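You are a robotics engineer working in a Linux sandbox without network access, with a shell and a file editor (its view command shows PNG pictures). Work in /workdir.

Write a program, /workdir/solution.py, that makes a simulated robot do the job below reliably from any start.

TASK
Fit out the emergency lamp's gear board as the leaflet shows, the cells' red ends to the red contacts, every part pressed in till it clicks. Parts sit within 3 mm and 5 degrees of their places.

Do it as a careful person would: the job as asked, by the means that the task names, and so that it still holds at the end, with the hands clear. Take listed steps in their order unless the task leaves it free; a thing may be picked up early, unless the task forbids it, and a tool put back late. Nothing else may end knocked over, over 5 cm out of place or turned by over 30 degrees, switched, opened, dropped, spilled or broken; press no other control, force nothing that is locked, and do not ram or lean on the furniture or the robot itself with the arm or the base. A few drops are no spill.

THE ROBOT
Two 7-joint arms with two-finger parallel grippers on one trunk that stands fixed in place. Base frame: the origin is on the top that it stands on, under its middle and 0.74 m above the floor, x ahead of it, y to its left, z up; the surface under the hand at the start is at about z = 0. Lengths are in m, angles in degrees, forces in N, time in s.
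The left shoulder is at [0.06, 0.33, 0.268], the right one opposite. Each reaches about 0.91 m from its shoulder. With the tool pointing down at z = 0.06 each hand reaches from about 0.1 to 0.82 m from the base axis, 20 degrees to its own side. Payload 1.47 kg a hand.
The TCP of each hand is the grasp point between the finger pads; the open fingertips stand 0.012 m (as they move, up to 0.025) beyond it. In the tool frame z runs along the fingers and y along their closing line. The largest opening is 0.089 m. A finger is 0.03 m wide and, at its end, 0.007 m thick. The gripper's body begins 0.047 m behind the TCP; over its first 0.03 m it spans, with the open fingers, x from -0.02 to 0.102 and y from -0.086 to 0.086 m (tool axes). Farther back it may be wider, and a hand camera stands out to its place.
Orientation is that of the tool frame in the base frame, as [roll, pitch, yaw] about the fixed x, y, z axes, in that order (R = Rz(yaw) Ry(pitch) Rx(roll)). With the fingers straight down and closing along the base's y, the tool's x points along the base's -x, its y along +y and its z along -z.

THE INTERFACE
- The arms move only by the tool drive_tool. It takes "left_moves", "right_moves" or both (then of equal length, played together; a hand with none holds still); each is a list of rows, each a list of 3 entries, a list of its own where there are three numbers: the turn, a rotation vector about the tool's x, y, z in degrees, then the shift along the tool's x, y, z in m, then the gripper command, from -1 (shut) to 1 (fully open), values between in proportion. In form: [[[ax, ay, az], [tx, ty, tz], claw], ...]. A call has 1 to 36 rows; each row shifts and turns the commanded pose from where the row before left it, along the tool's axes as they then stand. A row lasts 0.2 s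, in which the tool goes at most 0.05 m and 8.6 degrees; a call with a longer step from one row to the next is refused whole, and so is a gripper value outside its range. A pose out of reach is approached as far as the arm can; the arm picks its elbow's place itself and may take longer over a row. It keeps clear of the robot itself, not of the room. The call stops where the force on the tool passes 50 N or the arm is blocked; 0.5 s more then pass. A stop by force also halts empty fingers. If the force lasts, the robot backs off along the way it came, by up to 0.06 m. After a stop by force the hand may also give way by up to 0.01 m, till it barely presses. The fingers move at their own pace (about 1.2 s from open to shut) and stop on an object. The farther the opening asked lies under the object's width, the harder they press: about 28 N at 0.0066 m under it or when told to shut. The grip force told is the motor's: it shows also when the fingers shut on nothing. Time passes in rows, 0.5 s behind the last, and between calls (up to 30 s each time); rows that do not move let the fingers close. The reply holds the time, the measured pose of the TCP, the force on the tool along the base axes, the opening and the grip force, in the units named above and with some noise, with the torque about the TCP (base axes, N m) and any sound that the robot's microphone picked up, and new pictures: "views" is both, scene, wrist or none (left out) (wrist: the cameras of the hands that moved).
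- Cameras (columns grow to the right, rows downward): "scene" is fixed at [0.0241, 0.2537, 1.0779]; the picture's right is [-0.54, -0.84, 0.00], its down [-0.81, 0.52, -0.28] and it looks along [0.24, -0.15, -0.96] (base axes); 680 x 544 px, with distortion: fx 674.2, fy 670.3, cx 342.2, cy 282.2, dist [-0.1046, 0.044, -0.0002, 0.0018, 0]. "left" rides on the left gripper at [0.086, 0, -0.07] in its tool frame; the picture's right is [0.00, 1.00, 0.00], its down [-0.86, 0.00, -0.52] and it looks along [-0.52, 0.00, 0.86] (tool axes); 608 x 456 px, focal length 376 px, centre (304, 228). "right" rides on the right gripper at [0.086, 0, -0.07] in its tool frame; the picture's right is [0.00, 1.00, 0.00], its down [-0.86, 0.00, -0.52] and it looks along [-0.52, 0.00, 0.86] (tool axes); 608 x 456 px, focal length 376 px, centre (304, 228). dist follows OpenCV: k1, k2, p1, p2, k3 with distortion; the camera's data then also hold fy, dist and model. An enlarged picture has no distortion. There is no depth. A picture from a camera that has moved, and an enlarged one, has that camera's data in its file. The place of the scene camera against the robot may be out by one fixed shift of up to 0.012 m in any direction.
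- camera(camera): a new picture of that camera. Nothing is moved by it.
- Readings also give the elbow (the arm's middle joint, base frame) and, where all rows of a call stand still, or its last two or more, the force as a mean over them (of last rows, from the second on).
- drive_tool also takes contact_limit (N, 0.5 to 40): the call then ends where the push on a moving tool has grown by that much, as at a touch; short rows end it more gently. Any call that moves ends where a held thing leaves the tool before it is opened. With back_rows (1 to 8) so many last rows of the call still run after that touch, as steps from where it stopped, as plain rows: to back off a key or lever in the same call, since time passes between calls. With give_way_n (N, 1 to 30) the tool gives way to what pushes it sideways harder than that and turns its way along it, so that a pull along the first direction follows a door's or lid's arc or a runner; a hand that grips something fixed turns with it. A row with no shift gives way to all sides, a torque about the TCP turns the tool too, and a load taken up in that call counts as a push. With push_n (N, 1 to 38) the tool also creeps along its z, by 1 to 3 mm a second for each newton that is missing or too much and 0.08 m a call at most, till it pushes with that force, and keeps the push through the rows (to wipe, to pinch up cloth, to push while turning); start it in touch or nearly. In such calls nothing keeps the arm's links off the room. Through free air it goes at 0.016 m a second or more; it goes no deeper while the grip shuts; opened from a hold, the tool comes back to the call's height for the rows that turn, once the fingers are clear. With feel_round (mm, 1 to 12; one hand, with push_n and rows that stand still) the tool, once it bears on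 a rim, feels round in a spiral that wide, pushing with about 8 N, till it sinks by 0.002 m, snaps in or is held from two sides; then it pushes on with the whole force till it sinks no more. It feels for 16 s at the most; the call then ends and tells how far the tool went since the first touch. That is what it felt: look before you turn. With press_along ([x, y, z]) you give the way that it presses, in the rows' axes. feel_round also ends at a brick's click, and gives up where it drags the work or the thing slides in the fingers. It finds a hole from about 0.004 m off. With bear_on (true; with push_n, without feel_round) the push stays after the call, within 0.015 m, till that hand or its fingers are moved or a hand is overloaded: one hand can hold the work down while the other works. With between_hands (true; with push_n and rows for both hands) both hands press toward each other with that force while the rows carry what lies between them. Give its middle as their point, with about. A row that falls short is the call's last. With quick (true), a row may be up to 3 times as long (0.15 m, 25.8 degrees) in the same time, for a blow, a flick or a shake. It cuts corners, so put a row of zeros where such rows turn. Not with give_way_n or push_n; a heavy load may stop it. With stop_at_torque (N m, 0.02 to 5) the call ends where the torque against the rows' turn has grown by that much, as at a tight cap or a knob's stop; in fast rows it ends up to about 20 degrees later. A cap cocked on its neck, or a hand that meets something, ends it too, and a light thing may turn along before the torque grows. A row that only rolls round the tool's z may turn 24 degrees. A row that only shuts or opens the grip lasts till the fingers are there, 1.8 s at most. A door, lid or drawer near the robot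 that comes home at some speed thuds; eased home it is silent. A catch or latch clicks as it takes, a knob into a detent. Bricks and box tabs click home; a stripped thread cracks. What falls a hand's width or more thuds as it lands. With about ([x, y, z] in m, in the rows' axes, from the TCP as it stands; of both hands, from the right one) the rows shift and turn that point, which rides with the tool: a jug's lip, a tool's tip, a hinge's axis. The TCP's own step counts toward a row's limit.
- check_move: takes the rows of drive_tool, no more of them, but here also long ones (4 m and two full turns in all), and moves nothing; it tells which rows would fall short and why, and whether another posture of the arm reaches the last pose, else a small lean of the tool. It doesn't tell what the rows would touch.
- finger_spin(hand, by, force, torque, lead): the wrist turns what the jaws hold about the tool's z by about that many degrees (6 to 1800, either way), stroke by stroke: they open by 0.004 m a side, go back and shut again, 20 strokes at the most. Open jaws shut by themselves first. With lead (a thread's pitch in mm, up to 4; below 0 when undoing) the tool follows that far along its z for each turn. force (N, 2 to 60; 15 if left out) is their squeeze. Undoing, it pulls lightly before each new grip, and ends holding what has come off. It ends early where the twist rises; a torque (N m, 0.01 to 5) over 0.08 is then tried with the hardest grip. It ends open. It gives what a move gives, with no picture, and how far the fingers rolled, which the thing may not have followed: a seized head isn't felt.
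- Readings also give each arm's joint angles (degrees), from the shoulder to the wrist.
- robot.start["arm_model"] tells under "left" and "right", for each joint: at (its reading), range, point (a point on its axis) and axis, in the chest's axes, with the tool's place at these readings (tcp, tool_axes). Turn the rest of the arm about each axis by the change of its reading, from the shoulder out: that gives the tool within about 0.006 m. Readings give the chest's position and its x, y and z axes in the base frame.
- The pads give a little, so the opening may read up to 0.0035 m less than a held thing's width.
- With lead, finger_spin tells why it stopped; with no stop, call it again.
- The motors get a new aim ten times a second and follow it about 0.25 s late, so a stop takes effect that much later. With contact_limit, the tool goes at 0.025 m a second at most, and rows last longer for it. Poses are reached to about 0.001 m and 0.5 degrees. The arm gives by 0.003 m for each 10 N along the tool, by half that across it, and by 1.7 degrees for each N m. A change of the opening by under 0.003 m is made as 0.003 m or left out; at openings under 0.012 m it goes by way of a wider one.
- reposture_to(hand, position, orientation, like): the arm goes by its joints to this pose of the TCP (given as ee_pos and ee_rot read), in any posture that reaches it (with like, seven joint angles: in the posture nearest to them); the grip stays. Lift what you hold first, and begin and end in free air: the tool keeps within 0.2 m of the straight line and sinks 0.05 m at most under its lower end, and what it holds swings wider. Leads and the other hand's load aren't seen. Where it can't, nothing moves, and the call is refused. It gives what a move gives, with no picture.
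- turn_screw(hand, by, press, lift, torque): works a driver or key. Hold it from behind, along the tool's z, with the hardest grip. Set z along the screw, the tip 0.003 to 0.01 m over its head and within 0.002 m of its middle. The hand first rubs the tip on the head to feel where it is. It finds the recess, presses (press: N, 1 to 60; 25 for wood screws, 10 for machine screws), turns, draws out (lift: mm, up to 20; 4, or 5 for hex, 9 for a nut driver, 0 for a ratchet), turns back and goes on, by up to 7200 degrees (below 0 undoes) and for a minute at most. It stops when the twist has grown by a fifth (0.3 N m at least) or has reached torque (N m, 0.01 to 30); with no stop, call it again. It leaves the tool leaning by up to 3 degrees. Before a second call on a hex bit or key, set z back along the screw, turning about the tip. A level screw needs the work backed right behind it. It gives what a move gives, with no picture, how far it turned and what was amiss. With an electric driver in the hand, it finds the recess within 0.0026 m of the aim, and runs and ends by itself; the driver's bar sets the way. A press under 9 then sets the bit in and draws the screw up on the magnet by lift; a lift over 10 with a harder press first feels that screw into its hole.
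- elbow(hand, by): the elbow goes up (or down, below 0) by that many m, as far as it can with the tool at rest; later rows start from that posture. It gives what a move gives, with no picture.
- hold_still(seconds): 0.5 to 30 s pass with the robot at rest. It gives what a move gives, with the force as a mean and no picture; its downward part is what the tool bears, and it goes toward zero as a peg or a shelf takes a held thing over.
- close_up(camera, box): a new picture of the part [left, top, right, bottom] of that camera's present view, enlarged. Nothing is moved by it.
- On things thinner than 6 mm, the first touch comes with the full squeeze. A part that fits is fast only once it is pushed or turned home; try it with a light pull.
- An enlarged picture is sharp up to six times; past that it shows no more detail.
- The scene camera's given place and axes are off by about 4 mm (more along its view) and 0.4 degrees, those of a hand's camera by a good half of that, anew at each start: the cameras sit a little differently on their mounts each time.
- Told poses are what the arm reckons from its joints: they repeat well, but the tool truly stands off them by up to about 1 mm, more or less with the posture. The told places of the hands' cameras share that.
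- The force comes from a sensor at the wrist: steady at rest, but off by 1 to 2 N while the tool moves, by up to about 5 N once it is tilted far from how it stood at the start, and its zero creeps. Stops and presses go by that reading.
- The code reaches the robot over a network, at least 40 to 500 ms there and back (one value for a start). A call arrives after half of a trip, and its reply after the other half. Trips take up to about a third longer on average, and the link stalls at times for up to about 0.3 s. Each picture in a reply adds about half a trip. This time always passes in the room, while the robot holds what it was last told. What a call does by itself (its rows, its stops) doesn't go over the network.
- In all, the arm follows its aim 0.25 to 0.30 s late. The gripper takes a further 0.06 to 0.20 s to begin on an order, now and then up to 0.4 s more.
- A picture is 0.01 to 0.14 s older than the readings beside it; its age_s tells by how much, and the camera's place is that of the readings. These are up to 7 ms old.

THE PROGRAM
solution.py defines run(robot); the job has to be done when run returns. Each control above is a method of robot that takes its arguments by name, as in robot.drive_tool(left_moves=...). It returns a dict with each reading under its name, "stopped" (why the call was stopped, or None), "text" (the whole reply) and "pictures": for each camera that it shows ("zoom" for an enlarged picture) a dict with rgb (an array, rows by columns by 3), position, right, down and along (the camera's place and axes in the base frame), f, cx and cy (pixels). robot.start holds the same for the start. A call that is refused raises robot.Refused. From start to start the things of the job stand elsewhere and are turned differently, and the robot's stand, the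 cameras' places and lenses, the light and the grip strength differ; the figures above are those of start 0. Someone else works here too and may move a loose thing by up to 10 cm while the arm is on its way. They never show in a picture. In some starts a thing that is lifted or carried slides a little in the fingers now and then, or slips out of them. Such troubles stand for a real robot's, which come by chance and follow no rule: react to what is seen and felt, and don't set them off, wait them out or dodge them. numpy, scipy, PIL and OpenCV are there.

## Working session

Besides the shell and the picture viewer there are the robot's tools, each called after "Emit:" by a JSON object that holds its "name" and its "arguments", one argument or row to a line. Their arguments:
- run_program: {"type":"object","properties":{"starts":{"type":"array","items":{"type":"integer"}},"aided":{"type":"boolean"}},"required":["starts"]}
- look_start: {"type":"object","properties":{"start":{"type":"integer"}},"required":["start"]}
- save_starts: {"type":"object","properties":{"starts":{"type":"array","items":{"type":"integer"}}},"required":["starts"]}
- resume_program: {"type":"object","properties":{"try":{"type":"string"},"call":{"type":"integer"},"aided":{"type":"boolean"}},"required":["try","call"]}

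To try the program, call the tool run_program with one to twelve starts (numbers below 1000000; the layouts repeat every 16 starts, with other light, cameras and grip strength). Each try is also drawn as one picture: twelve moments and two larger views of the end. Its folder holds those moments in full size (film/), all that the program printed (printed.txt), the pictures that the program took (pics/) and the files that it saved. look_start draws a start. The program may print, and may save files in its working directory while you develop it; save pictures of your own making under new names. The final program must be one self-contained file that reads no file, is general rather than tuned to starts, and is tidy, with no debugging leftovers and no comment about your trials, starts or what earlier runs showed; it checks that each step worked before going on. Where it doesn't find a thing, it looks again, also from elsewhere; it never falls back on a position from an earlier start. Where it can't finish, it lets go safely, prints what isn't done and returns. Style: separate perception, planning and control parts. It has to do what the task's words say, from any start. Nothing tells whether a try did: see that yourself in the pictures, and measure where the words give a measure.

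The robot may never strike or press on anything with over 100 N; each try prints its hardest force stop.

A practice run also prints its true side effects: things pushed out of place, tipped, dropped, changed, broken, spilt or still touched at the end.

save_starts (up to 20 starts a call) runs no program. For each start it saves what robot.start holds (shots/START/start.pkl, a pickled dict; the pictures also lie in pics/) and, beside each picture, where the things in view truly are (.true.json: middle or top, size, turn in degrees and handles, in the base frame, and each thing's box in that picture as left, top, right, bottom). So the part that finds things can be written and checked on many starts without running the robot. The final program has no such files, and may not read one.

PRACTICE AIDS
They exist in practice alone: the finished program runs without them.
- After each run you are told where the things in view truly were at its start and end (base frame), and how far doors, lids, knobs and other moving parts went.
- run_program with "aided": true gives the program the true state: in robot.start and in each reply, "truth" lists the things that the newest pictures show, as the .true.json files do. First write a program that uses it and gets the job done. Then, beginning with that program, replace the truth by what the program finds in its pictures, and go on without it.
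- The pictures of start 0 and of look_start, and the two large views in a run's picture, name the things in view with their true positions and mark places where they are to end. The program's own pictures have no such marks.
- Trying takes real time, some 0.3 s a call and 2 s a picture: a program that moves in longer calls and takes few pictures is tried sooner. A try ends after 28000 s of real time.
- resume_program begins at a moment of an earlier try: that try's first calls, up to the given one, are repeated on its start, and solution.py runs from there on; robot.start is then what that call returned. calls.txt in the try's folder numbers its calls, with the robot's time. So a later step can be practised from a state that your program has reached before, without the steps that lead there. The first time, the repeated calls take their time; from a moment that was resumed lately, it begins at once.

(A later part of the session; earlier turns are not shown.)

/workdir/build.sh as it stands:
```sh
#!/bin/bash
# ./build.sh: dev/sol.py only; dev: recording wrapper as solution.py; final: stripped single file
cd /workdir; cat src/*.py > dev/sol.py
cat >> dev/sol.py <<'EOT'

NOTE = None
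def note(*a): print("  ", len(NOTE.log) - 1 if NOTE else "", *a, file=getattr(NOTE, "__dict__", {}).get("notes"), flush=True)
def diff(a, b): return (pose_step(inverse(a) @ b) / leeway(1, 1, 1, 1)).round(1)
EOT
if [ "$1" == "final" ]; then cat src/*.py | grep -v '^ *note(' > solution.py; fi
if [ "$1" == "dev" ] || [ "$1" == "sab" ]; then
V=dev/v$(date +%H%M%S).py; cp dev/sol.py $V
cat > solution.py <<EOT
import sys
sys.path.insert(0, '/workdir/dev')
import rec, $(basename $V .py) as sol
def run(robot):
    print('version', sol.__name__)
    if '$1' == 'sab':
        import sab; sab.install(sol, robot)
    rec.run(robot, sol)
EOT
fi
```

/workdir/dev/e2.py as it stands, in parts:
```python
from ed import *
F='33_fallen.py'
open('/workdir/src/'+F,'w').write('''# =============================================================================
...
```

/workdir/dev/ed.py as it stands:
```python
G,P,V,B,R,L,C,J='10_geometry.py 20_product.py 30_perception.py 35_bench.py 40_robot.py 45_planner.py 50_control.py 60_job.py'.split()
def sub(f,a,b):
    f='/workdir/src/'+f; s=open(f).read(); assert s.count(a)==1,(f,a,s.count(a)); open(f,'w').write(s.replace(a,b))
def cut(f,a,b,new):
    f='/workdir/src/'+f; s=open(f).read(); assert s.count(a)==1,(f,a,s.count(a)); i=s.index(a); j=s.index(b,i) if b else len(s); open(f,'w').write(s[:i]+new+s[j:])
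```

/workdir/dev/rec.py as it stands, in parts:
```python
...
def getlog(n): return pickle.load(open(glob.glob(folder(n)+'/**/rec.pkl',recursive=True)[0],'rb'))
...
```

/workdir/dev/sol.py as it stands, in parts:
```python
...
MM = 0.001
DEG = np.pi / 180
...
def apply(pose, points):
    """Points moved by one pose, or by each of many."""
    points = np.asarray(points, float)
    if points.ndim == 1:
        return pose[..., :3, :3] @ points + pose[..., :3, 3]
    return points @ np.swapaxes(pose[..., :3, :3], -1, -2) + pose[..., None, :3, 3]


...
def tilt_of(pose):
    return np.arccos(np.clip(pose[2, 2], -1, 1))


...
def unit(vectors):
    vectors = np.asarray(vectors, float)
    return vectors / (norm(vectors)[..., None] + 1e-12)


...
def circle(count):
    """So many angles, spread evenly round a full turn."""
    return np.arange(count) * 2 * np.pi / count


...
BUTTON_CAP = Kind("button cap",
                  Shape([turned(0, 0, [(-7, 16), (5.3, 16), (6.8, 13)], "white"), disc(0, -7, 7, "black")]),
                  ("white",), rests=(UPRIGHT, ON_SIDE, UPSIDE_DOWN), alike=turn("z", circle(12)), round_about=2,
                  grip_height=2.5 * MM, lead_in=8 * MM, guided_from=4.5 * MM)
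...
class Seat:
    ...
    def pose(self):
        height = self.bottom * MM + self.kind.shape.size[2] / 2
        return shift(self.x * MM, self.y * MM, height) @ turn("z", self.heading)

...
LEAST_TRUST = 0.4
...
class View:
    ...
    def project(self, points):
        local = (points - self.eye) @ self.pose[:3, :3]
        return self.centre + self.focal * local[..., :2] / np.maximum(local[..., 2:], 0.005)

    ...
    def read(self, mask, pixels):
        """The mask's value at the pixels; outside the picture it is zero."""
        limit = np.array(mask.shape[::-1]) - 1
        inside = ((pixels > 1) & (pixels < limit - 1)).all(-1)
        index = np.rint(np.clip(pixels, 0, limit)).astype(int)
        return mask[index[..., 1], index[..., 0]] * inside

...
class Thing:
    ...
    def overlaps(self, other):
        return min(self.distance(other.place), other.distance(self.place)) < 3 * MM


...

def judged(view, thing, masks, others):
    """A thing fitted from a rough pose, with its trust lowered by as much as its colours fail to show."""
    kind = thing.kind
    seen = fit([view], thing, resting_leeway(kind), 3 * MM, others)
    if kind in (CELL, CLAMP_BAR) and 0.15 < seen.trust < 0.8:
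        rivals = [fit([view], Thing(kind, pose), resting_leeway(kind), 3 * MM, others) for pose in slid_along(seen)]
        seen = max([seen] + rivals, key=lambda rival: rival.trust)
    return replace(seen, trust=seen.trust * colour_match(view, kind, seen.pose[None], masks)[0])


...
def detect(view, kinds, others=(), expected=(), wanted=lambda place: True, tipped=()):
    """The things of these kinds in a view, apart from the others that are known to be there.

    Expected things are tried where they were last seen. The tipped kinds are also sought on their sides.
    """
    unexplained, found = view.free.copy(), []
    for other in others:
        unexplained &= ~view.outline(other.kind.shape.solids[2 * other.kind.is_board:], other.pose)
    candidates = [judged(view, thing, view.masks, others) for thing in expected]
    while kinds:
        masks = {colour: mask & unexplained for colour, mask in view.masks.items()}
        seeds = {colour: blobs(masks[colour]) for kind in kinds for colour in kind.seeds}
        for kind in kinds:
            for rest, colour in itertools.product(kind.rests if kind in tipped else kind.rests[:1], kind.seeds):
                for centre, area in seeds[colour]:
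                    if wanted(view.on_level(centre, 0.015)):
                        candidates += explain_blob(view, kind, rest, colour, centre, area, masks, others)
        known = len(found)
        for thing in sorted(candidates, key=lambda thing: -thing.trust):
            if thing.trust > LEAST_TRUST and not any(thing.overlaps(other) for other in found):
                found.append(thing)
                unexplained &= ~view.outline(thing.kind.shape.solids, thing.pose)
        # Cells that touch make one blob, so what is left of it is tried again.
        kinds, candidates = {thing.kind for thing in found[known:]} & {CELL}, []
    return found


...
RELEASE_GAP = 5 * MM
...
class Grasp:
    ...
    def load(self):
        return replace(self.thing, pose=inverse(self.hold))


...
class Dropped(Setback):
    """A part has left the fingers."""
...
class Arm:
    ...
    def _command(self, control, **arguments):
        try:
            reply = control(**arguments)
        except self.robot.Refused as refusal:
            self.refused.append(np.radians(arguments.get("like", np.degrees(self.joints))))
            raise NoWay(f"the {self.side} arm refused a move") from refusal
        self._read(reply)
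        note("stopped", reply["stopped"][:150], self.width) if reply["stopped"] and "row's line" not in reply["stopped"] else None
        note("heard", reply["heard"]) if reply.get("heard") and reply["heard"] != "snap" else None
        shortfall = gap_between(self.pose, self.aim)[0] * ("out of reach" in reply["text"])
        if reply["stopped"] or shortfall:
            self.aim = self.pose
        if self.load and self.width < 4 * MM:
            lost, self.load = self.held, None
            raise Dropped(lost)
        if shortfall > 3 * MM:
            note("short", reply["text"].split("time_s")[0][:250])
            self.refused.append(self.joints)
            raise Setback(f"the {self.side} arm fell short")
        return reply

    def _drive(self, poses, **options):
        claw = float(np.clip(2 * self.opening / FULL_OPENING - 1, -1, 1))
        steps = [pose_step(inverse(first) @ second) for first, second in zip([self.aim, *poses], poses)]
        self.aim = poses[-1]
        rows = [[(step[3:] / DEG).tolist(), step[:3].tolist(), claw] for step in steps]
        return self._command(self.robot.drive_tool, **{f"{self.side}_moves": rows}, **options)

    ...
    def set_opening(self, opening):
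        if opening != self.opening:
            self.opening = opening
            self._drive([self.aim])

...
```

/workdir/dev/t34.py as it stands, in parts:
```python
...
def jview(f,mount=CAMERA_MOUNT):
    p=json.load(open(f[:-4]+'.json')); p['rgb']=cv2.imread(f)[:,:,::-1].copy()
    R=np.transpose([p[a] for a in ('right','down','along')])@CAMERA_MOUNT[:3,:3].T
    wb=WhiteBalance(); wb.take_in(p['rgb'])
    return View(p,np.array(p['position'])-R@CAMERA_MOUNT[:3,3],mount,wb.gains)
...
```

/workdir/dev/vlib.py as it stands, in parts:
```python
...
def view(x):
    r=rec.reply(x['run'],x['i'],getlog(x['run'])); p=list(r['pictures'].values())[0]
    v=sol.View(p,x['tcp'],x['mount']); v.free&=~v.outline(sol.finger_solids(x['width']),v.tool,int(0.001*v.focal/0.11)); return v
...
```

```bash
cat /tmp/bash_jobs.1000/f313e880d1a1/stdout | tail -40; tail -1 /tmp/new_caps.txt /tmp/new_other.txt 2>/dev/null; for f in /tmp/new_caps.txt /tmp/new_other.txt; do tail -n1 $f; done
```

```text
9 bad of 113 mean time 2.7
44.104_side button c 0.95 1.0 0.88 true (([255., -28.,  19.]), 0, 90) lost [248. -50.  30.] got (([-1.2,  1.1, -0.3]), -66, 90) 
44.104_socket button c 0.74 0.97 0.7 true (([219.,   2.,  21.]), 0, 35) lost [248. -50.  30.] got (([ 0.8,  1.6, -0.8]), -132, 26) BAD
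1 bad of 2 mean time 2.1
35c35,36
< 34
---
> 36.59_0113
> 35
35 bad of 194 mean time 3.0
9 bad of 113 mean time 2.8
```

```bash
cd /workdir/dev; grep 36.59_0113 /tmp/new_caps.txt; cat > _e.py <<'E'
from ed import *
FL='33_fallen.py'
sub(V,'''def judged(view, thing, masks, others):''','''def lies_as_it_seems(view, thing):
    """The cap's outline is much the same however it lies, but only its closed end is evenly bright."""
    top = apply(thing.pose, [0, 0, 7 * MM])
    if thing.kind is not BUTTON_CAP or unit(view.eye - top) @ thing.pose[:3, 2] < 0.35:
        return True
    radii, angles = np.meshgrid(np.array([1.5, 3, 4.2]) * MM, circle(12))
    spots = top + np.stack([radii * np.cos(angles), radii * np.sin(angles)], -1) @ thing.pose[:3, :2].T
    brightness = view.read(view.image.sum(-1), view.project(spots))
    return brightness.std() < 0.025 * brightness.mean()


def judged(view, thing, masks, others):''')
sub(V,'''            if thing.trust > LEAST_TRUST and not any(thing.overlaps(other) for other in found):
''','''            if thing.kind in tipped and not lies_as_it_seems(view, thing):
                continue
            if thing.trust > LEAST_TRUST and not any(thing.overlaps(other) for other in found):
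''')
sub(C,'''        if self.load and self.width < 4 * MM:
            lost, self.load = self.held, None
            raise Dropped(lost)
''','''        if self.load and self.width < self.load.kind.shape.size.min() / 2:
            self._dropped()
''')
sub(C,'''    def _drive(self, poses, **options):''','''    def _dropped(self):
        """Opens the fingers where they are, since a small part may have caught between their links."""
        lost, self.load, self.aim = self.held, None, self.pose
        self.set_opening(lost.kind.shape.size.min() + RELEASE_GAP)
        raise Dropped(lost)

    def _drive(self, poses, **options):''')
E
python _e.py; cd ..; ./build.sh; cd dev; cat > _t.py <<'E'
from t35 import *
print('plain passed',np.mean([lies_as_it_seems(v,t) for hh,z,v,t,n in S if not hh]),'hole passed',np.mean([lies_as_it_seems(v,t) for hh,z,v,t,n in S if hh]))
for n in ('491','494','562','566','628','631'):
    v=jview(F+n+'_right.png'); ts=detect(v,[BUTTON_CAP],tipped={BUTTON_CAP}); 
    print(n,[((t.place*1000).round(1),round(tilt_of(t.pose)/DEG),round(t.trust,2)) for t in ts])
E
python _t.py
```

```text
36.59_0113 medium t 0.69 0.89 0.65 true (([188., -23.,  21.]), -85.0, 66) lost [170. -81.  69.] got (([-2.4, -0.8,  2.7]), 95, 159) BAD
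plain passed 1.0 hole passed 0.0
491 [(array([154.7, 102.2,   6.5]), 180, np.float64(0.44))]
494 [(array([154.7, 101.8,   7.2]), 180, np.float64(0.46))]
562 [(array([154.5,  26.8,   7.5]), 180, np.float64(0.5))]
566 [(array([154.3,  27.1,   7.4]), 180, np.float64(0.51)), (array([-138.9,   24.2,    7.6]), 90, np.float64(0.5))]
628 [(array([403.6, -72.2,   8.5]), 89, np.float64(0.58))]
631 [(array([403.8, -72.3,   7.4]), 180, np.float64(0.55))]
```

```bash
cd /workdir; cat dev/sab.py; cat build.sh; grep -c button /tmp/new_caps.txt /tmp/new_other.txt
```

```text
"""dev only: lets parts fall at random places, to practise finding and fetching them again"""
import numpy as np, rec
STOP=[99]; MOST={}; WILD=[True]
def install(sol, robot, p=0.75, most=1):
    rnd=np.random.default_rng(int(abs(robot.start['left_ee_pos'][0])*1e4+abs(robot.start['right_ee_pos'][1])*1e7)); count={}
    def drop(arm, way, spin=0):
        pose=arm.held; w=arm.width
        arm.load=None; arm.opening=w+0.006
        arm._drive([sol.shift(*way*(k+1))@arm.aim@sol.turn('z',spin*(k+1)) for k in range(3)])
        arm.rise(); arm.set_opening(0.0)
        sol.note("SAB dropped", pose.kind.name, (pose.place*1000).round())
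        raise sol.Dropped(sol.replace(pose,pose=sol.shift(*way*2)@pose.pose))
    def due(job,share):
        k=job.bench.steps_done
        if count.get(k,0)<MOST.get(sol.SEATS[k].kind.name,most) and rnd.random()<p*share: count[k]=count.get(k,0)+1; return True
    def way(): a=rnd.uniform(0,6.28); return np.array([np.cos(a),np.sin(a),0])*rnd.uniform(0,0.02)
    def wild(arm,offset):
        v=way()*1.5
        arm.move(sol.shift(*(offset-2*v+[0,0,rnd.uniform(0,0.04)]))@arm.aim@sol.turn('y',rnd.uniform(-.15,.15))@sol.turn('x',rnd.uniform(-.15,.15))@sol.turn('z',rnd.uniform(-.5,.5)))
        drop(arm,v,rnd.uniform(-.13,.13))
    put_in, pick_up, do_step = sol.Job.put_in, sol.Job.pick_up, sol.Job.do_step
    def new_pick(job, transfer):
        pick_up(job, transfer)
        if due(job,0.3): wild(transfer.arm, way()*2)
    def new_put(job, arm, seat):
        if due(job,1):
            inward=sol.unit((job.bench.board.place-arm.held.place)*[1,1,0])
            wild(arm, way()*2+inward*rnd.uniform(0,0.04))
        put_in(job, arm, seat)
    def new_step(job, seat):
        if job.bench.steps_done>=STOP[0]: raise rec.End()
        return do_step(job, seat)
    sol.Job.put_in, sol.Job.pick_up, sol.Job.do_step = new_put, new_pick, new_step
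#!/bin/bash
# ./build.sh: dev/sol.py only; dev: recording wrapper as solution.py; final: stripped single file
cd /workdir; cat src/*.py > dev/sol.py
cat >> dev/sol.py <<'EOT'

NOTE = None
def note(*a): print("  ", len(NOTE.log) - 1 if NOTE else "", *a, file=getattr(NOTE, "__dict__", {}).get("notes"), flush=True)
def diff(a, b): return (pose_step(inverse(a) @ b) / leeway(1, 1, 1, 1)).round(1)
EOT
if [ "$1" == "final" ]; then cat src/*.py | grep -v '^ *note(' > solution.py; fi
if [ "$1" == "dev" ] || [ "$1" == "sab" ]; then
V=dev/v$(date +%H%M%S).py; cp dev/sol.py $V
cat > solution.py <<EOT
import sys
sys.path.insert(0, '/workdir/dev')
import rec, $(basename $V .py) as sol
def run(robot):
    print('version', sol.__name__)
    if '$1' == 'sab':
        import sab; sab.install(sol, robot)
    rec.run(robot, sol)
EOT
fi
/tmp/new_caps.txt:0
/tmp/new_other.txt:0
```

```bash
cd /workdir; ./build.sh sab; echo "import sab; sab.STOP[0]=1; sab.MOST.update({'button cap':3})" >> solution.py; echo 'sol.SEATS[:] = sol.SEATS[9:]+sol.SEATS[5:9]+sol.SEATS[4:5]' >> solution.py; cat solution.py
```

```text
import sys
sys.path.insert(0, '/workdir/dev')
import rec, v154917 as sol
def run(robot):
    print('version', sol.__name__)
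    if 'sab' == 'sab':
        import sab; sab.install(sol, robot)
    rec.run(robot, sol)
import sab; sab.STOP[0]=1; sab.MOST.update({'button cap':3})
sol.SEATS[:] = sol.SEATS[9:]+sol.SEATS[5:9]+sol.SEATS[4:5]
```

Emit:
{"name": "run_program", "arguments": {
  "starts": [33,34,36,39,40,43,44,46],
  "aided": true
}}

```text
start 33: the program ran to its end; ended at 359 s after 194 calls; force stops 0; side effects: none; picture: runs/046_start33/film.png
truly, at the start (base frame, m): gear board middle [0.16, 0.103, 0.022], turned 86.0 degrees; charger module middle [0.368, -0.274, 0.019], turned -93.0 degrees; plug-in relay middle [0.374, -0.159, 0.019], turned -93.0 degrees; plug-in relay middle [0.296, -0.295, 0.019], turned -95.0 degrees; mains fuse middle [0.306, -0.161, 0.016], turned -91.0 degrees; battery fuse middle [0.234, -0.229, 0.016], turned -97.0 degrees; narrow terminal block middle [0.228, -0.293, 0.015], turned -89.0 degrees; medium terminal block middle [0.3, -0.229, 0.015], turned -98.0 degrees; wide terminal block middle [0.236, -0.157, 0.015], turned -88.0 degrees; battery cell middle [0.417, 0.407, 0.009], turned -126.0 degrees; battery cell middle [0.383, 0.263, 0.009], turned -4.0 degrees; battery cell middle [0.38, 0.048, 0.009], turned 84.0 degrees; cell clamp bar middle [0.335, 0.442, 0.005], turned -151.0 degrees; test button cap middle [0.202, 0.416, 0.007], turned -56.0 degrees; leaflet middle [0.549, 0.085, 0.133], turned -90.0 degrees; cell rack middle [0.26, 0.315, 0.005], turned -90.0 degrees
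truly, at the end (base frame, m): gear board middle [0.159, 0.103, 0.022], turned 86.0 degrees; plug-in relay middle [0.374, -0.159, 0.019], turned -93.0 degrees; mains fuse middle [0.306, -0.161, 0.016], turned -91.0 degrees; battery fuse middle [0.234, -0.229, 0.016], turned -97.0 degrees; narrow terminal block middle [0.228, -0.293, 0.015], turned -89.0 degrees; wide terminal block middle [0.236, -0.157, 0.015], turned -88.0 degrees; battery cell middle [0.417, 0.407, 0.009], turned -126.0 degrees; battery cell middle [0.38, 0.048, 0.009], turned 84.0 degrees; cell clamp bar middle [0.335, 0.442, 0.005], turned -151.0 degrees; test button cap middle [0.166, 0.199, 0.024], turned 63.0 degrees; cell rack middle [0.26, 0.315, 0.005], turned -90.0 degrees; leaflet middle [0.549, 0.085, 0.133], turned -90.0 degrees
version v154917
calls 195 real 420 cpu 38 home 1
button cap: it slipped out of the fingers. | button cap: it slipped out of the fingers. | button cap: it slipped out of the fingers. | CAPPED

start 34: the program ran to its end; ended at 428 s after 251 calls; force stops 0; side effects: none; picture: runs/046_start34/film.png
truly, at the start (base frame, m): gear board middle [0.214, 0.065, 0.022], turned 135.0 degrees; charger module middle [0.355, -0.317, 0.019], turned -82.0 degrees; plug-in relay middle [0.338, -0.203, 0.019], turned -81.0 degrees; plug-in relay middle [0.289, -0.351, 0.019], turned -83.0 degrees; mains fuse middle [0.272, -0.218, 0.016], turned -79.0 degrees; battery fuse middle [0.215, -0.299, 0.016], turned -85.0 degrees; narrow terminal block middle [0.222, -0.363, 0.015], turned -78.0 degrees; medium terminal block middle [0.28, -0.286, 0.015], turned -86.0 degrees; wide terminal block middle [0.203, -0.228, 0.015], turned -77.0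 degrees; battery cell middle [0.434, 0.069, 0.009], turned -62.0 degrees; battery cell middle [0.483, 0.322, 0.009], turned 75.0 degrees; battery cell middle [0.459, 0.202, 0.009], turned 133.0 degrees; cell clamp bar middle [0.241, 0.524, 0.005], turned 53.0 degrees; test button cap middle [0.308, 0.41, 0.007], turned 15.0 degrees; cell rack middle [0.322, 0.312, 0.005], turned -93.0 degrees; leaflet middle [0.607, -0.009, 0.133], turned -92.0 degrees
truly, at the end (base frame, m): gear board middle [0.214, 0.065, 0.022], turned 135.0 degrees; medium terminal block middle [0.28, -0.286, 0.015], turned -86.0 degrees; wide terminal block middle [0.203, -0.228, 0.015], turned -77.0 degrees; battery cell middle [0.434, 0.069, 0.009], turned -62.0 degrees; battery cell middle [0.483, 0.322, 0.009], turned 75.0 degrees; battery cell middle [0.459, 0.202, 0.009], turned 133.0 degrees; cell clamp bar middle [0.241, 0.524, 0.005], turned 53.0 degrees; test button cap middle [0.145, 0.133, 0.024], turned -140.0 degrees; cell rack middle [0.322, 0.312, 0.005], turned -93.0 degrees; component tray middle [0.279, -0.282, 0.006], turned -82.0 degrees
version v154917
calls 252 real 504 cpu 45 home 1
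button cap: it slipped out of the fingers. | button cap: it slipped out of the fingers. | button cap: the left arm refused a move. | button cap: it slipped out of the fingers. | CAPPED

start 36: the program ran to its end; ended at 296 s after 166 calls; force stops 0; side effects: none; picture: runs/046_start36/film.png
truly, at the start (base frame, m): gear board middle [0.341, 0.061, 0.022], turned -89.0 degrees; charger module middle [0.335, -0.298, 0.019], turned -102.0 degrees; plug-in relay middle [0.359, -0.186, 0.019], turned -101.0 degrees; plug-in relay middle [0.261, -0.308, 0.019], turned -104.0 degrees; mains fuse middle [0.291, -0.178, 0.016], turned -100.0 degrees; battery fuse middle [0.21, -0.234, 0.016], turned -105.0 degrees; narrow terminal block middle [0.194, -0.296, 0.015], turned -98.0 degrees; medium terminal block middle [0.275, -0.244, 0.015], turned -107.0 degrees; wide terminal block middle [0.223, -0.163, 0.015], turned -97.0 degrees; battery cell middle [0.158, 0.038, 0.009], turned 90.0 degrees; battery cell middle [0.463, 0.267, 0.009], turned 9.0 degrees; battery cell middle [0.461, 0.426, 0.009], turned 19.0 degrees; cell clamp bar middle [0.271, 0.375, 0.005], turned -61.0 degrees; test button cap middle [0.146, 0.313, 0.007], turned 6.0 degrees; cell rack middle [0.31, 0.265, 0.005], turned -90.0 degrees; leaflet middle [0.594, -0.073, 0.133], turned -90.0 degrees
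truly, at the end (base frame, m): gear board middle [0.4, 0.013, 0.022], turned -91.0 degrees; charger module middle [0.335, -0.298, 0.019], turned -102.0 degrees; plug-in relay middle [0.359, -0.186, 0.019], turned -101.0 degrees; plug-in relay middle [0.261, -0.308, 0.019], turned -104.0 degrees; mains fuse middle [0.291, -0.178, 0.016], turned -100.0 degrees; battery fuse middle [0.21, -0.234, 0.016], turned -105.0 degrees; narrow terminal block middle [0.194, -0.296, 0.015], turned -98.0 degrees; medium terminal block middle [0.275, -0.244, 0.015], turned -107.0 degrees; wide terminal block middle [0.223, -0.163, 0.015], turned -97.0 degrees; battery cell middle [0.158, 0.038, 0.009], turned 90.0 degrees; battery cell middle [0.461, 0.426, 0.009], turned 19.0 degrees; cell clamp bar middle [0.271, 0.375, 0.005], turned -61.0 degrees; test button cap middle [0.398, -0.084, 0.024], turned 136.0 degrees; leaflet middle [0.594, -0.073, 0.133], turned -90.0 degrees; component tray middle [0.276, -0.24, 0.006], turned -102.0 degrees; cell rack middle [0.31, 0.265, 0.005], turned -90.0 degrees
version v154917
calls 167 real 335 cpu 31 home 1
button cap: the right arm fell short. | button cap: the right arm fell short. | button cap: it slipped out of the fingers. | CAPPED

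start 39: the program ran to its end; ended at 225 s after 132 calls; force stops 0; side effects: none; picture: runs/046_start39/film.png
truly, at the start (base frame, m): gear board middle [0.337, -0.028, 0.022], turned -10.0 degrees; charger module middle [0.357, -0.405, 0.019], turned -106.0 degrees; plug-in relay middle [0.389, -0.294, 0.019], turned -105.0 degrees; plug-in relay middle [0.283, -0.409, 0.019], turned -108.0 degrees; mains fuse middle [0.322, -0.281, 0.016], turned -104.0 degrees; battery fuse middle [0.237, -0.331, 0.016], turned -109.0 degrees; narrow terminal block middle [0.217, -0.392, 0.015], turned -102.0 degrees; medium terminal block middle [0.301, -0.346, 0.015], turned -111.0 degrees; wide terminal block middle [0.255, -0.262, 0.015], turned -101.0 degrees; battery cell middle [0.097, 0.13, 0.009], turned -141.0 degrees; battery cell middle [0.319, 0.329, 0.009], turned 3.0 degrees; battery cell middle [0.16, 0.224, 0.009], turned 45.0 degrees; cell clamp bar middle [0.342, 0.432, 0.005], turned 119.0 degrees; test button cap middle [0.171, 0.021, 0.007], turned 148.0 degrees; component tray middle [0.302, -0.342, 0.006], turned -106.0 degrees; leaflet middle [0.599, -0.081, 0.133], turned -88.0 degrees
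truly, at the end (base frame, m): gear board middle [0.337, -0.028, 0.022], turned -10.0 degrees; charger module middle [0.357, -0.405, 0.019], turned -106.0 degrees; plug-in relay middle [0.389, -0.294, 0.019], turned -105.0 degrees; plug-in relay middle [0.283, -0.409, 0.019], turned -108.0 degrees; mains fuse middle [0.322, -0.281, 0.016], turned -104.0 degrees; battery fuse middle [0.237, -0.331, 0.016], turned -109.0 degrees; narrow terminal block middle [0.217, -0.392, 0.015], turned -102.0 degrees; medium terminal block middle [0.301, -0.346, 0.015], turned -111.0 degrees; wide terminal block middle [0.255, -0.262, 0.015], turned -101.0 degrees; battery cell middle [0.097, 0.13, 0.009], turned -141.0 degrees; battery cell middle [0.319, 0.329, 0.009], turned 3.0 degrees; battery cell middle [0.16, 0.224, 0.009], turned 45.0 degrees; cell clamp bar middle [0.342, 0.432, 0.005], turned 119.0 degrees; test button cap middle [0.433, -0.044, 0.024], turned -38.0 degrees; leaflet middle [0.599, -0.081, 0.133], turned -88.0 degrees; cell rack middle [0.31, 0.165, 0.005], turned -90.0 degrees
version v154917
calls 133 real 276 cpu 24 home 1
button cap: it slipped out of the fingers. | button cap: it slipped out of the fingers. | button cap: it slipped out of the fingers. | CAPPED

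start 40: the program ran to its end; ended at 290 s after 154 calls; force stops 0; side effects: none; picture: runs/046_start40/film.png
truly, at the start (base frame, m): gear board middle [0.277, 0.041, 0.022], turned -106.0 degrees; charger module middle [0.367, -0.281, 0.019], turned -83.0 degrees; plug-in relay middle [0.353, -0.167, 0.019], turned -82.0 degrees; plug-in relay middle [0.301, -0.315, 0.019], turned -84.0 degrees; mains fuse middle [0.286, -0.181, 0.016], turned -80.0 degrees; battery fuse middle [0.228, -0.262, 0.016], turned -86.0 degrees; narrow terminal block middle [0.234, -0.325, 0.015], turned -79.0 degrees; medium terminal block middle [0.293, -0.249, 0.015], turned -87.0 degrees; wide terminal block middle [0.216, -0.19, 0.015], turned -78.0 degrees; battery cell middle [0.189, 0.295, 0.009], turned -132.0 degrees; battery cell middle [0.239, 0.508, 0.009], turned -26.0 degrees; battery cell middle [0.09, 0.112, 0.009], turned -99.0 degrees; cell clamp bar middle [0.474, 0.388, 0.005], turned -90.0 degrees; test button cap middle [0.422, 0.144, 0.007], turned 15.0 degrees; leaflet middle [0.556, 0.023, 0.133], turned -88.0 degrees; cell rack middle [0.327, 0.255, 0.005], turned -91.0 degrees
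truly, at the end (base frame, m): gear board middle [0.277, 0.041, 0.022], turned -106.0 degrees; charger module middle [0.367, -0.281, 0.019], turned -83.0 degrees; plug-in relay middle [0.353, -0.167, 0.019], turned -82.0 degrees; plug-in relay middle [0.301, -0.315, 0.019], turned -84.0 degrees; mains fuse middle [0.286, -0.181, 0.016], turned -80.0 degrees; battery fuse middle [0.228, -0.262, 0.016], turned -86.0 degrees; narrow terminal block middle [0.234, -0.325, 0.015], turned -79.0 degrees; medium terminal block middle [0.293, -0.249, 0.015], turned -87.0 degrees; wide terminal block middle [0.216, -0.19, 0.015], turned -78.0 degrees; battery cell middle [0.189, 0.295, 0.009], turned -132.0 degrees; battery cell middle [0.239, 0.508, 0.009], turned -26.0 degrees; battery cell middle [0.09, 0.112, 0.009], turned -99.0 degrees; cell clamp bar middle [0.474, 0.388, 0.005], turned -90.0 degrees; test button cap middle [0.25, -0.052, 0.024], turned 172.0 degrees; component tray middle [0.292, -0.245, 0.006], turned -83.0 degrees; leaflet middle [0.556, 0.023, 0.133], turned -88.0 degrees
version v154917
calls 155 real 325 cpu 25 home 1
button cap: it slipped out of the fingers. | button cap: it slipped out of the fingers. | button cap: it slipped out of the fingers. | CAPPED

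start 43: the program ran to its end; ended at 433 s after 223 calls; force stops 0; side effects: none; picture: runs/046_start43/film.png
truly, at the start (base frame, m): gear board middle [0.172, -0.081, 0.022], turned 94.0 degrees; charger module middle [0.365, -0.431, 0.019], turned -76.0 degrees; plug-in relay middle [0.337, -0.32, 0.019], turned -75.0 degrees; plug-in relay middle [0.304, -0.473, 0.019], turned -77.0 degrees; mains fuse middle [0.272, -0.343, 0.016], turned -73.0 degrees; battery fuse middle [0.225, -0.429, 0.016], turned -79.0 degrees; narrow terminal block middle [0.239, -0.492, 0.015], turned -72.0 degrees; medium terminal block middle [0.287, -0.409, 0.015], turned -80.0 degrees; battery cell middle [0.227, 0.436, 0.009], turned -1.0 degrees; battery cell middle [0.36, 0.408, 0.009], turned -84.0 degrees; battery cell middle [0.309, -0.005, 0.009], turned -27.0 degrees; cell clamp bar middle [0.433, 0.287, 0.005], turned -102.0 degrees; test button cap middle [0.139, 0.406, 0.007], turned -170.0 degrees; leaflet middle [0.548, -0.009, 0.133], turned -86.0 degrees; cell rack middle [0.31, 0.165, 0.005], turned -90.0 degrees; reflector cup middle [0.337, -0.89, 0.021], turned -90.0 degrees
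truly, at the end (base frame, m): gear board middle [0.172, -0.081, 0.022], turned 94.0 degrees; charger module middle [0.365, -0.431, 0.019], turned -76.0 degrees; plug-in relay middle [0.337, -0.32, 0.019], turned -75.0 degrees; plug-in relay middle [0.304, -0.473, 0.019], turned -77.0 degrees; mains fuse middle [0.272, -0.343, 0.016], turned -73.0 degrees; battery fuse middle [0.225, -0.429, 0.016], turned -79.0 degrees; narrow terminal block middle [0.239, -0.492, 0.015], turned -72.0 degrees; medium terminal block middle [0.287, -0.409, 0.015], turned -80.0 degrees; wide terminal block middle [0.205, -0.36, 0.015], turned -71.0 degrees; battery cell middle [0.227, 0.436, 0.009], turned -1.0 degrees; battery cell middle [0.36, 0.408, 0.009], turned -84.0 degrees; battery cell middle [0.309, -0.005, 0.009], turned -27.0 degrees; cell clamp bar middle [0.433, 0.287, 0.005], turned -102.0 degrees; test button cap middle [0.165, 0.016, 0.024], turned -124.0 degrees; cell rack middle [0.31, 0.165, 0.005], turned -90.0 degrees; leaflet middle [0.548, -0.009, 0.133], turned -86.0 degrees
version v154917
calls 224 real 502 cpu 53 home 1
button cap: it slipped out of the fingers. | button cap: it slipped out of the fingers. | button cap: it slipped out of the fingers. | CAPPED

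start 44: the program ran to its end; ended at 693 s after 360 calls; force stops 0; side effects: none; picture: runs/046_start44/film.png
truly, at the start (base frame, m): gear board middle [0.204, -0.056, 0.022], turned 64.0 degrees; charger module middle [0.373, -0.394, 0.019], turned -83.0 degrees; plug-in relay middle [0.36, -0.28, 0.019], turned -83.0 degrees; plug-in relay middle [0.307, -0.427, 0.019], turned -85.0 degrees; mains fuse middle [0.293, -0.294, 0.016], turned -81.0 degrees; battery fuse middle [0.234, -0.373, 0.016], turned -87.0 degrees; narrow terminal block middle [0.239, -0.437, 0.015], turned -80.0 degrees; medium terminal block middle [0.299, -0.361, 0.015], turned -88.0 degrees; wide terminal block middle [0.224, -0.302, 0.015], turned -78.0 degrees; battery cell middle [0.41, -0.001, 0.009], turned -177.0 degrees; battery cell middle [0.388, -0.105, 0.009], turned -175.0 degrees; battery cell middle [0.359, 0.027, 0.009], turned -23.0 degrees; cell clamp bar middle [0.358, 0.364, 0.005], turned -9.0 degrees; test button cap middle [0.118, 0.259, 0.007], turned 3.0 degrees; leaflet middle [0.579, -0.128, 0.133], turned -92.0 degrees; component tray middle [0.299, -0.357, 0.006], turned -83.0 degrees
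truly, at the end (base frame, m): gear board middle [0.204, -0.056, 0.022], turned 64.0 degrees; charger module middle [0.373, -0.394, 0.019], turned -83.0 degrees; plug-in relay middle [0.36, -0.28, 0.019], turned -83.0 degrees; plug-in relay middle [0.307, -0.427, 0.019], turned -85.0 degrees; mains fuse middle [0.293, -0.294, 0.016], turned -81.0 degrees; battery fuse middle [0.234, -0.373, 0.016], turned -87.0 degrees; narrow terminal block middle [0.239, -0.437, 0.015], turned -80.0 degrees; medium terminal block middle [0.299, -0.361, 0.015], turned -88.0 degrees; wide terminal block middle [0.224, -0.302, 0.015], turned -78.0 degrees; battery cell middle [0.41, -0.001, 0.009], turned -177.0 degrees; battery cell middle [0.388, -0.105, 0.009], turned -175.0 degrees; battery cell middle [0.359, 0.027, 0.009], turned -23.0 degrees; cell clamp bar middle [0.358, 0.364, 0.005], turned -9.0 degrees; test button cap middle [0.247, 0.031, 0.024], turned -156.0 degrees; cell rack middle [0.323, 0.149, 0.005], turned -92.0 degrees; leaflet middle [0.575, -0.131, 0.133], turned -90.0 degrees
version v154917
calls 361 real 790 cpu 88 home 1
button cap: it slipped out of the fingers. | button cap: it slipped out of the fingers. | button cap: it slipped out of the fingers. | button cap: it is not between the fingers. | CAPPED

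start 46: the program ran to its end; ended at 368 s after 183 calls; force stops 0; side effects: none; picture: runs/046_start46/film.png
truly, at the start (base frame, m): gear board middle [0.38, 0.031, 0.022], turned -96.0 degrees; charger module middle [0.394, -0.312, 0.019], turned -92.0 degrees; plug-in relay middle [0.399, -0.197, 0.019], turned -91.0 degrees; plug-in relay middle [0.323, -0.334, 0.019], turned -94.0 degrees; mains fuse middle [0.33, -0.2, 0.016], turned -90.0 degrees; battery fuse middle [0.26, -0.27, 0.016], turned -95.0 degrees; narrow terminal block middle [0.255, -0.333, 0.015], turned -88.0 degrees; medium terminal block middle [0.326, -0.268, 0.015], turned -97.0 degrees; wide terminal block middle [0.261, -0.198, 0.015], turned -87.0 degrees; battery cell middle [0.47, 0.228, 0.009], turned -12.0 degrees; battery cell middle [0.076, 0.187, 0.009], turned -67.0 degrees; battery cell middle [0.176, 0.024, 0.009], turned -2.0 degrees; cell clamp bar middle [0.471, 0.34, 0.005], turned -93.0 degrees; test button cap middle [0.306, 0.433, 0.007], turned 9.0 degrees; cell rack middle [0.31, 0.265, 0.005], turned -90.0 degrees; leaflet middle [0.608, -0.036, 0.133], turned -90.0 degrees
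truly, at the end (base frame, m): gear board middle [0.38, 0.031, 0.022], turned -96.0 degrees; charger module middle [0.394, -0.312, 0.019], turned -92.0 degrees; plug-in relay middle [0.399, -0.197, 0.019], turned -91.0 degrees; mains fuse middle [0.33, -0.2, 0.016], turned -90.0 degrees; narrow terminal block middle [0.255, -0.333, 0.015], turned -88.0 degrees; medium terminal block middle [0.326, -0.268, 0.015], turned -97.0 degrees; wide terminal block middle [0.261, -0.198, 0.015], turned -87.0 degrees; battery cell middle [0.47, 0.228, 0.009], turned -12.0 degrees; battery cell middle [0.076, 0.187, 0.009], turned -67.0 degrees; battery cell middle [0.176, 0.024, 0.009], turned -2.0 degrees; cell clamp bar middle [0.471, 0.34, 0.005], turned -93.0 degrees; test button cap middle [0.369, -0.065, 0.024], turned 40.0 degrees; component tray middle [0.326, -0.264, 0.006], turned -92.0 degrees; leaflet middle [0.608, -0.036, 0.133], turned -90.0 degrees; cell rack middle [0.31, 0.265, 0.005], turned -90.0 degrees
version v154917
calls 184 real 394 cpu 30 home 1
button cap: it slipped out of the fingers. | button cap: it is not between the fingers. | button cap: it slipped out of the fingers. | button cap: it slipped out of the fingers. | CAPPED
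```

```bash
cd /workdir; cut -c1-200 runs/046_start44/notes.txt | grep -v "refit\|rival" | head -120; cd dev; cat > _t.py <<'E'
import rec,numpy as np
log=rec.getlog('46.44'); last=None
for i,e in enumerate(log[1:],1):
    if not isinstance(e[2],dict): continue
    for t in e[2].get('truth') or []:
        if t['name']=='leaflet':
            k=(tuple(np.round(t['centre'],3)),t['yaw'])
            if k!=last: print(i,e[0],k,e[2]['time_s'])
            last=k
E
python _t.py
```

```text
   4 search left []
   8 search left []
   13 search right []
   17 search right []
   22 search left [('butt', 0.9)]
   22 plan left [115. 258.   7.] [ -4. -29.  68. 157.  16.  82. 157.] 15.8
   33 calibration 0.8 [ 0.5  0.3  0.8 -0.5 -0.1 -0.1 -0.  -0.1  0.   0.   0.2  0. ]
   33 mount [ 1.2  0.8  1.9 -0.1 -0.  -0. ]
   38 plan left [118. 259.   9.] [ 51. -31.   7. 170.   1.  71.  -7.] 6.8
   42 plan right [119. 258.   8.] [  7.  52.  68. 136.   1.  -8. -68.] 12.6
   53 calibration 0.7 [ 0.4  0.6  0.1 -0.7  0.2  0.   0.   0.1 -0.   0.4 -0.7 -0. ]
   53 mount [ 1.1  1.4  0.4 -0.2  0.1  0. ]
   59 plan right [119. 260.   9.] [ 32.  30.  48. 126.   2.  12. 130.] 6.7
   62 pick right [119.3 259.6   9.1] 120 0 1.0 lean -30 cost 6.7 False
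   70 no way
   77 plan right [ 300. -125.    7.] [ 41. -16.  -1. 158.  -1.  38.  12.] 2.6
   80 pick right [ 300.6 -124.8    7.7] -61 0 0.83 lean 0 cost 0.4 True
   92 SAB dropped button cap [257.  84.  74.]
Setback with the button cap: it slipped out of the fingers.
   92 at 
   103 fallen 0.93 0.97 0.73
   114 fallen 0.89 0.99 0.66
   114 found button cap [261.  89.   6.] (array([261.7,  89.1,   7.4]), 179, np.float64(0.99))
   114 plan right [262.  89.   7.] [ 60.  11.   3. 127.  -1.  43. 111.] 14.6
   116 pick right [261.7  89.1   7.4] -77 179 0.99 lean 0 cost 14.6 False
   138 fallen 1.0 1.0 0.9
   138 found button cap [425.  49.   9.] (array([423.7,  55.3,   8.5]), 85, np.float64(1.0))
   138 plan right [424.  55.   8.] [ 55.  22.  -9. 112.  -2.  48. 108.] 6.4
   142 pick right [423.7  55.3   8.5] 49 85 1.0 lean 0 cost 6.4 False
   152 SAB dropped button cap [414.   5.  78.]
Setback with the button cap: it slipped out of the fingers.
   152 at 
   160 fallen 1.03 1.0 0.93
   160 found button cap [429.  56.  78.] (array([457. ,  45.9,   7.8]), 89, np.float64(1.0))
   160 plan right [457.  46.   8.] [ 42.  24.   2. 109.   0.  47. -90.] 8.8
   162 pick right [457.   45.9   7.8] -136 89 1.0 lean 0 cost 8.8 False
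   177 plan right [423.  80.   9.] [ 50.  24.  -1. 109.   0.  48. 112.] 2.1
   181 pick right [423.7  79.3   7.7] 151 0 0.98 lean 0 cost 0.1 True
   190 heard thud
   191 SAB dropped button cap [406.  97.  96.]
Setback with the button cap: it slipped out of the fingers.
   191 at 
   200 fallen 1.01 0.93 0.84
   209 fallen 1.01 1.0 0.88
   209 found button cap [478.  90.   8.] (array([477.6,  89.3,   7.7]), 91, np.float64(1.0))
   209 plan right [478.  89.   8.] [ 74.  56. -30.  64.  -0.  81. -54.] 19.1
   211 pick right [477.6  89.3   7.7] -75 91 1.0 lean -30 cost 19.1 False
Setback with the button cap: it is not between the fingers.
   215 at 
   226 fallen 1.03 0.99 0.87
   226 found button cap [478.  89.   8.] (array([477.7,  89.3,   7.9]), 92, np.float64(0.99))
   226 plan right [478.  89.   8.] [ 75.  56. -31.  65.   0.  81. 126.] 19.2
   227 pick right [477.7  89.3   7.9] -73 92 0.99 lean 30 cost 19.2 False
   248 fallen 0.96 1.0 0.88
   248 found button cap [425.  50.   9.] (array([425. ,  48.2,   7.4]), 89, np.float64(1.0))
   248 plan left [425.  48.   7.] [  36.    9.    3.  130.    0.   41. -110.] 6.3
   253 pick left [425.   48.2   7.4] -59 89 1.0 lean 0 cost 6.3 False
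   278 fallen 0.93 1.0 0.67
   278 found button cap [349. -52.  10.] (array([347.6, -57.5,   7.3]), 179, np.float64(1.0))
   278 plan left [348. -57.   7.] [  42.   13.   13.  126.   -3.   42. -118.] 14.8
   280 pick left [347.6 -57.5   7.3] 36 179 1.0 lean 0 cost 14.8 False
   306 fallen 1.04 1.0 0.94
   306 found button cap [ 300. -151.   10.] (array([ 304.5, -147. ,    8.6]), 84, np.float64(1.0))
   306 plan left [ 304. -147.    9.] [ 50.  21.  13. 114.   1.  42. -60.] 6.2
   309 pick left [ 304.5 -147.     8.6] -31 84 1.0 lean 0 cost 6.2 False
   324 plan right [ 375. -170.    9.] [ 40.  -9. -13. 151.  -4.  37. -17.] 2.1
   332 pick right [ 376.3 -169.3    8.3] -43 0 0.73 lean 0 cost 0.7 True
   344 board 0.83 [ 0.2  0.   0.1 -0.  -0.  -0. ]
   346 touch [ 0.8  0.3 -2.3  0.1  0.   0. ] [-1.1 -1.4  2.9]
   353 top 1.2
   357 press 1.0 [-1.5 -0.9 14.9] 0
   360 check 1.0 [-0.1  0.   0.2  0.1 -0.2 -0. ] 0.7 True
1. The button cap is home.
CAPPED
1 reposture_to ((np.float64(0.579), np.float64(-0.128), np.float64(0.133)), -92.0) 3.3
232 drive_tool ((np.float64(0.575), np.float64(-0.131), np.float64(0.133)), -90.0) 459.2
```

```bash
cd /workdir/dev; cat > _t.py <<'E'
import rec,numpy as np
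log=rec.getlog('46.44')
for i in range(208,240):
    e=log[i]
    if not isinstance(e[2],dict): print(i,e); continue
    r=e[2]; L=[(tuple(np.round(t['centre'],3)),t['yaw']) for t in r.get('truth') or [] if t['name']=='leaflet']
    print(i,e[0][:6],r['time_s'],np.round(r['right_ee_pos'],3),r['right_ee_rot'],r['right_contact_force'],r['right_gripper_width'],list(r['pictures']),str(r['stopped'])[:40],str(L).replace('np.float64',''))
E
python _t.py; grep -n "HAND_BALLS\|def finger_balls" -A6 ../src/40_robot.py | head -60
```

```text
208 repost 401.2 [0.467 0.099 0.148] [-179.9, -10.2, -39.9] [-0.4, -0.3, -0.3] 0.0888 [] None [(((0.579), (-0.128), (0.133)), -92.0)]
209 drive_ 402.2 [0.467 0.099 0.148] [-179.8, -10.1, -40.0] [-0.4, 0.0, -0.1] 0.0888 ['right'] None [(((0.579), (-0.128), (0.133)), -92.0)]
210 repost 413.6 [0.35  0.185 0.14 ] [172.4, 10.0, 52.4] [0.0, 0.0, 0.0] 0.0888 [] None [(((0.579), (-0.128), (0.133)), -92.0)]
211 repost 415.7 [0.465 0.125 0.087] [178.7, 30.0, 106.4] [0.1, -0.2, 0.1] 0.0888 [] None [(((0.579), (-0.128), (0.133)), -92.0)]
212 drive_ 416.6 [0.464 0.125 0.087] [178.6, 30.0, 106.4] [-0.2, 0.0, 0.0] 0.0888 [] None [(((0.579), (-0.128), (0.133)), -92.0)]
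213 drive_ 419.5 [0.465 0.125 0.031] [178.7, 30.0, 106.4] [0.0, 0.2, -0.1] 0.0888 [] None [(((0.579), (-0.128), (0.133)), -92.0)]
214 drive_ 421.3 [0.473 0.102 0.031] [178.7, 30.0, 106.3] [0.0, 0.1, -0.3] 0.0888 [] None [(((0.579), (-0.128), (0.133)), -92.0)]
38:HAND_BALLS = np.vstack([capsule_balls(*capsule) for link, *capsule in LINK_CAPSULES if link == 7])
39-FOOT_COLLAR = turned(14, 0, [(36, 131), (85, 131)], facets=48)  # the widest part of an arm's foot
40-FINGER_WIDTH = 31 * MM
41-
42-
43-def tip_reach(opening):
44-    """How far the fingertips stand beyond the TCP; they swing forward as they shut."""
--
57:def finger_balls(opening):
58-    tip, inner = tip_reach(opening), opening / 2
59-    return np.array([[0, side * (inner + out), tip - up, radius] for side in (-1, 1)
60-                     for out, up, radius in ((0.003, 0.014, 0.016), (0.008, 0.038, 0.017), (0.020, 0.068, 0.023))])
61-
62-
63-def hand_pose(position, heading, lean=0.0):Traceback (most recent call last):
  File "/workdir/dev/_t.py", line 7, in <module>
    print(i,e[0][:6],r['time_s'],np.round(r['right_ee_pos'],3),r['right_ee_rot'],r['right_contact_force'],r['right_gripper_width'],list(r['pictures']),str(r['stopped'])[:40],str(L).replace('np.float64',''))
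                     ~^^^^^^^^^^
KeyError: 'time_s'
```

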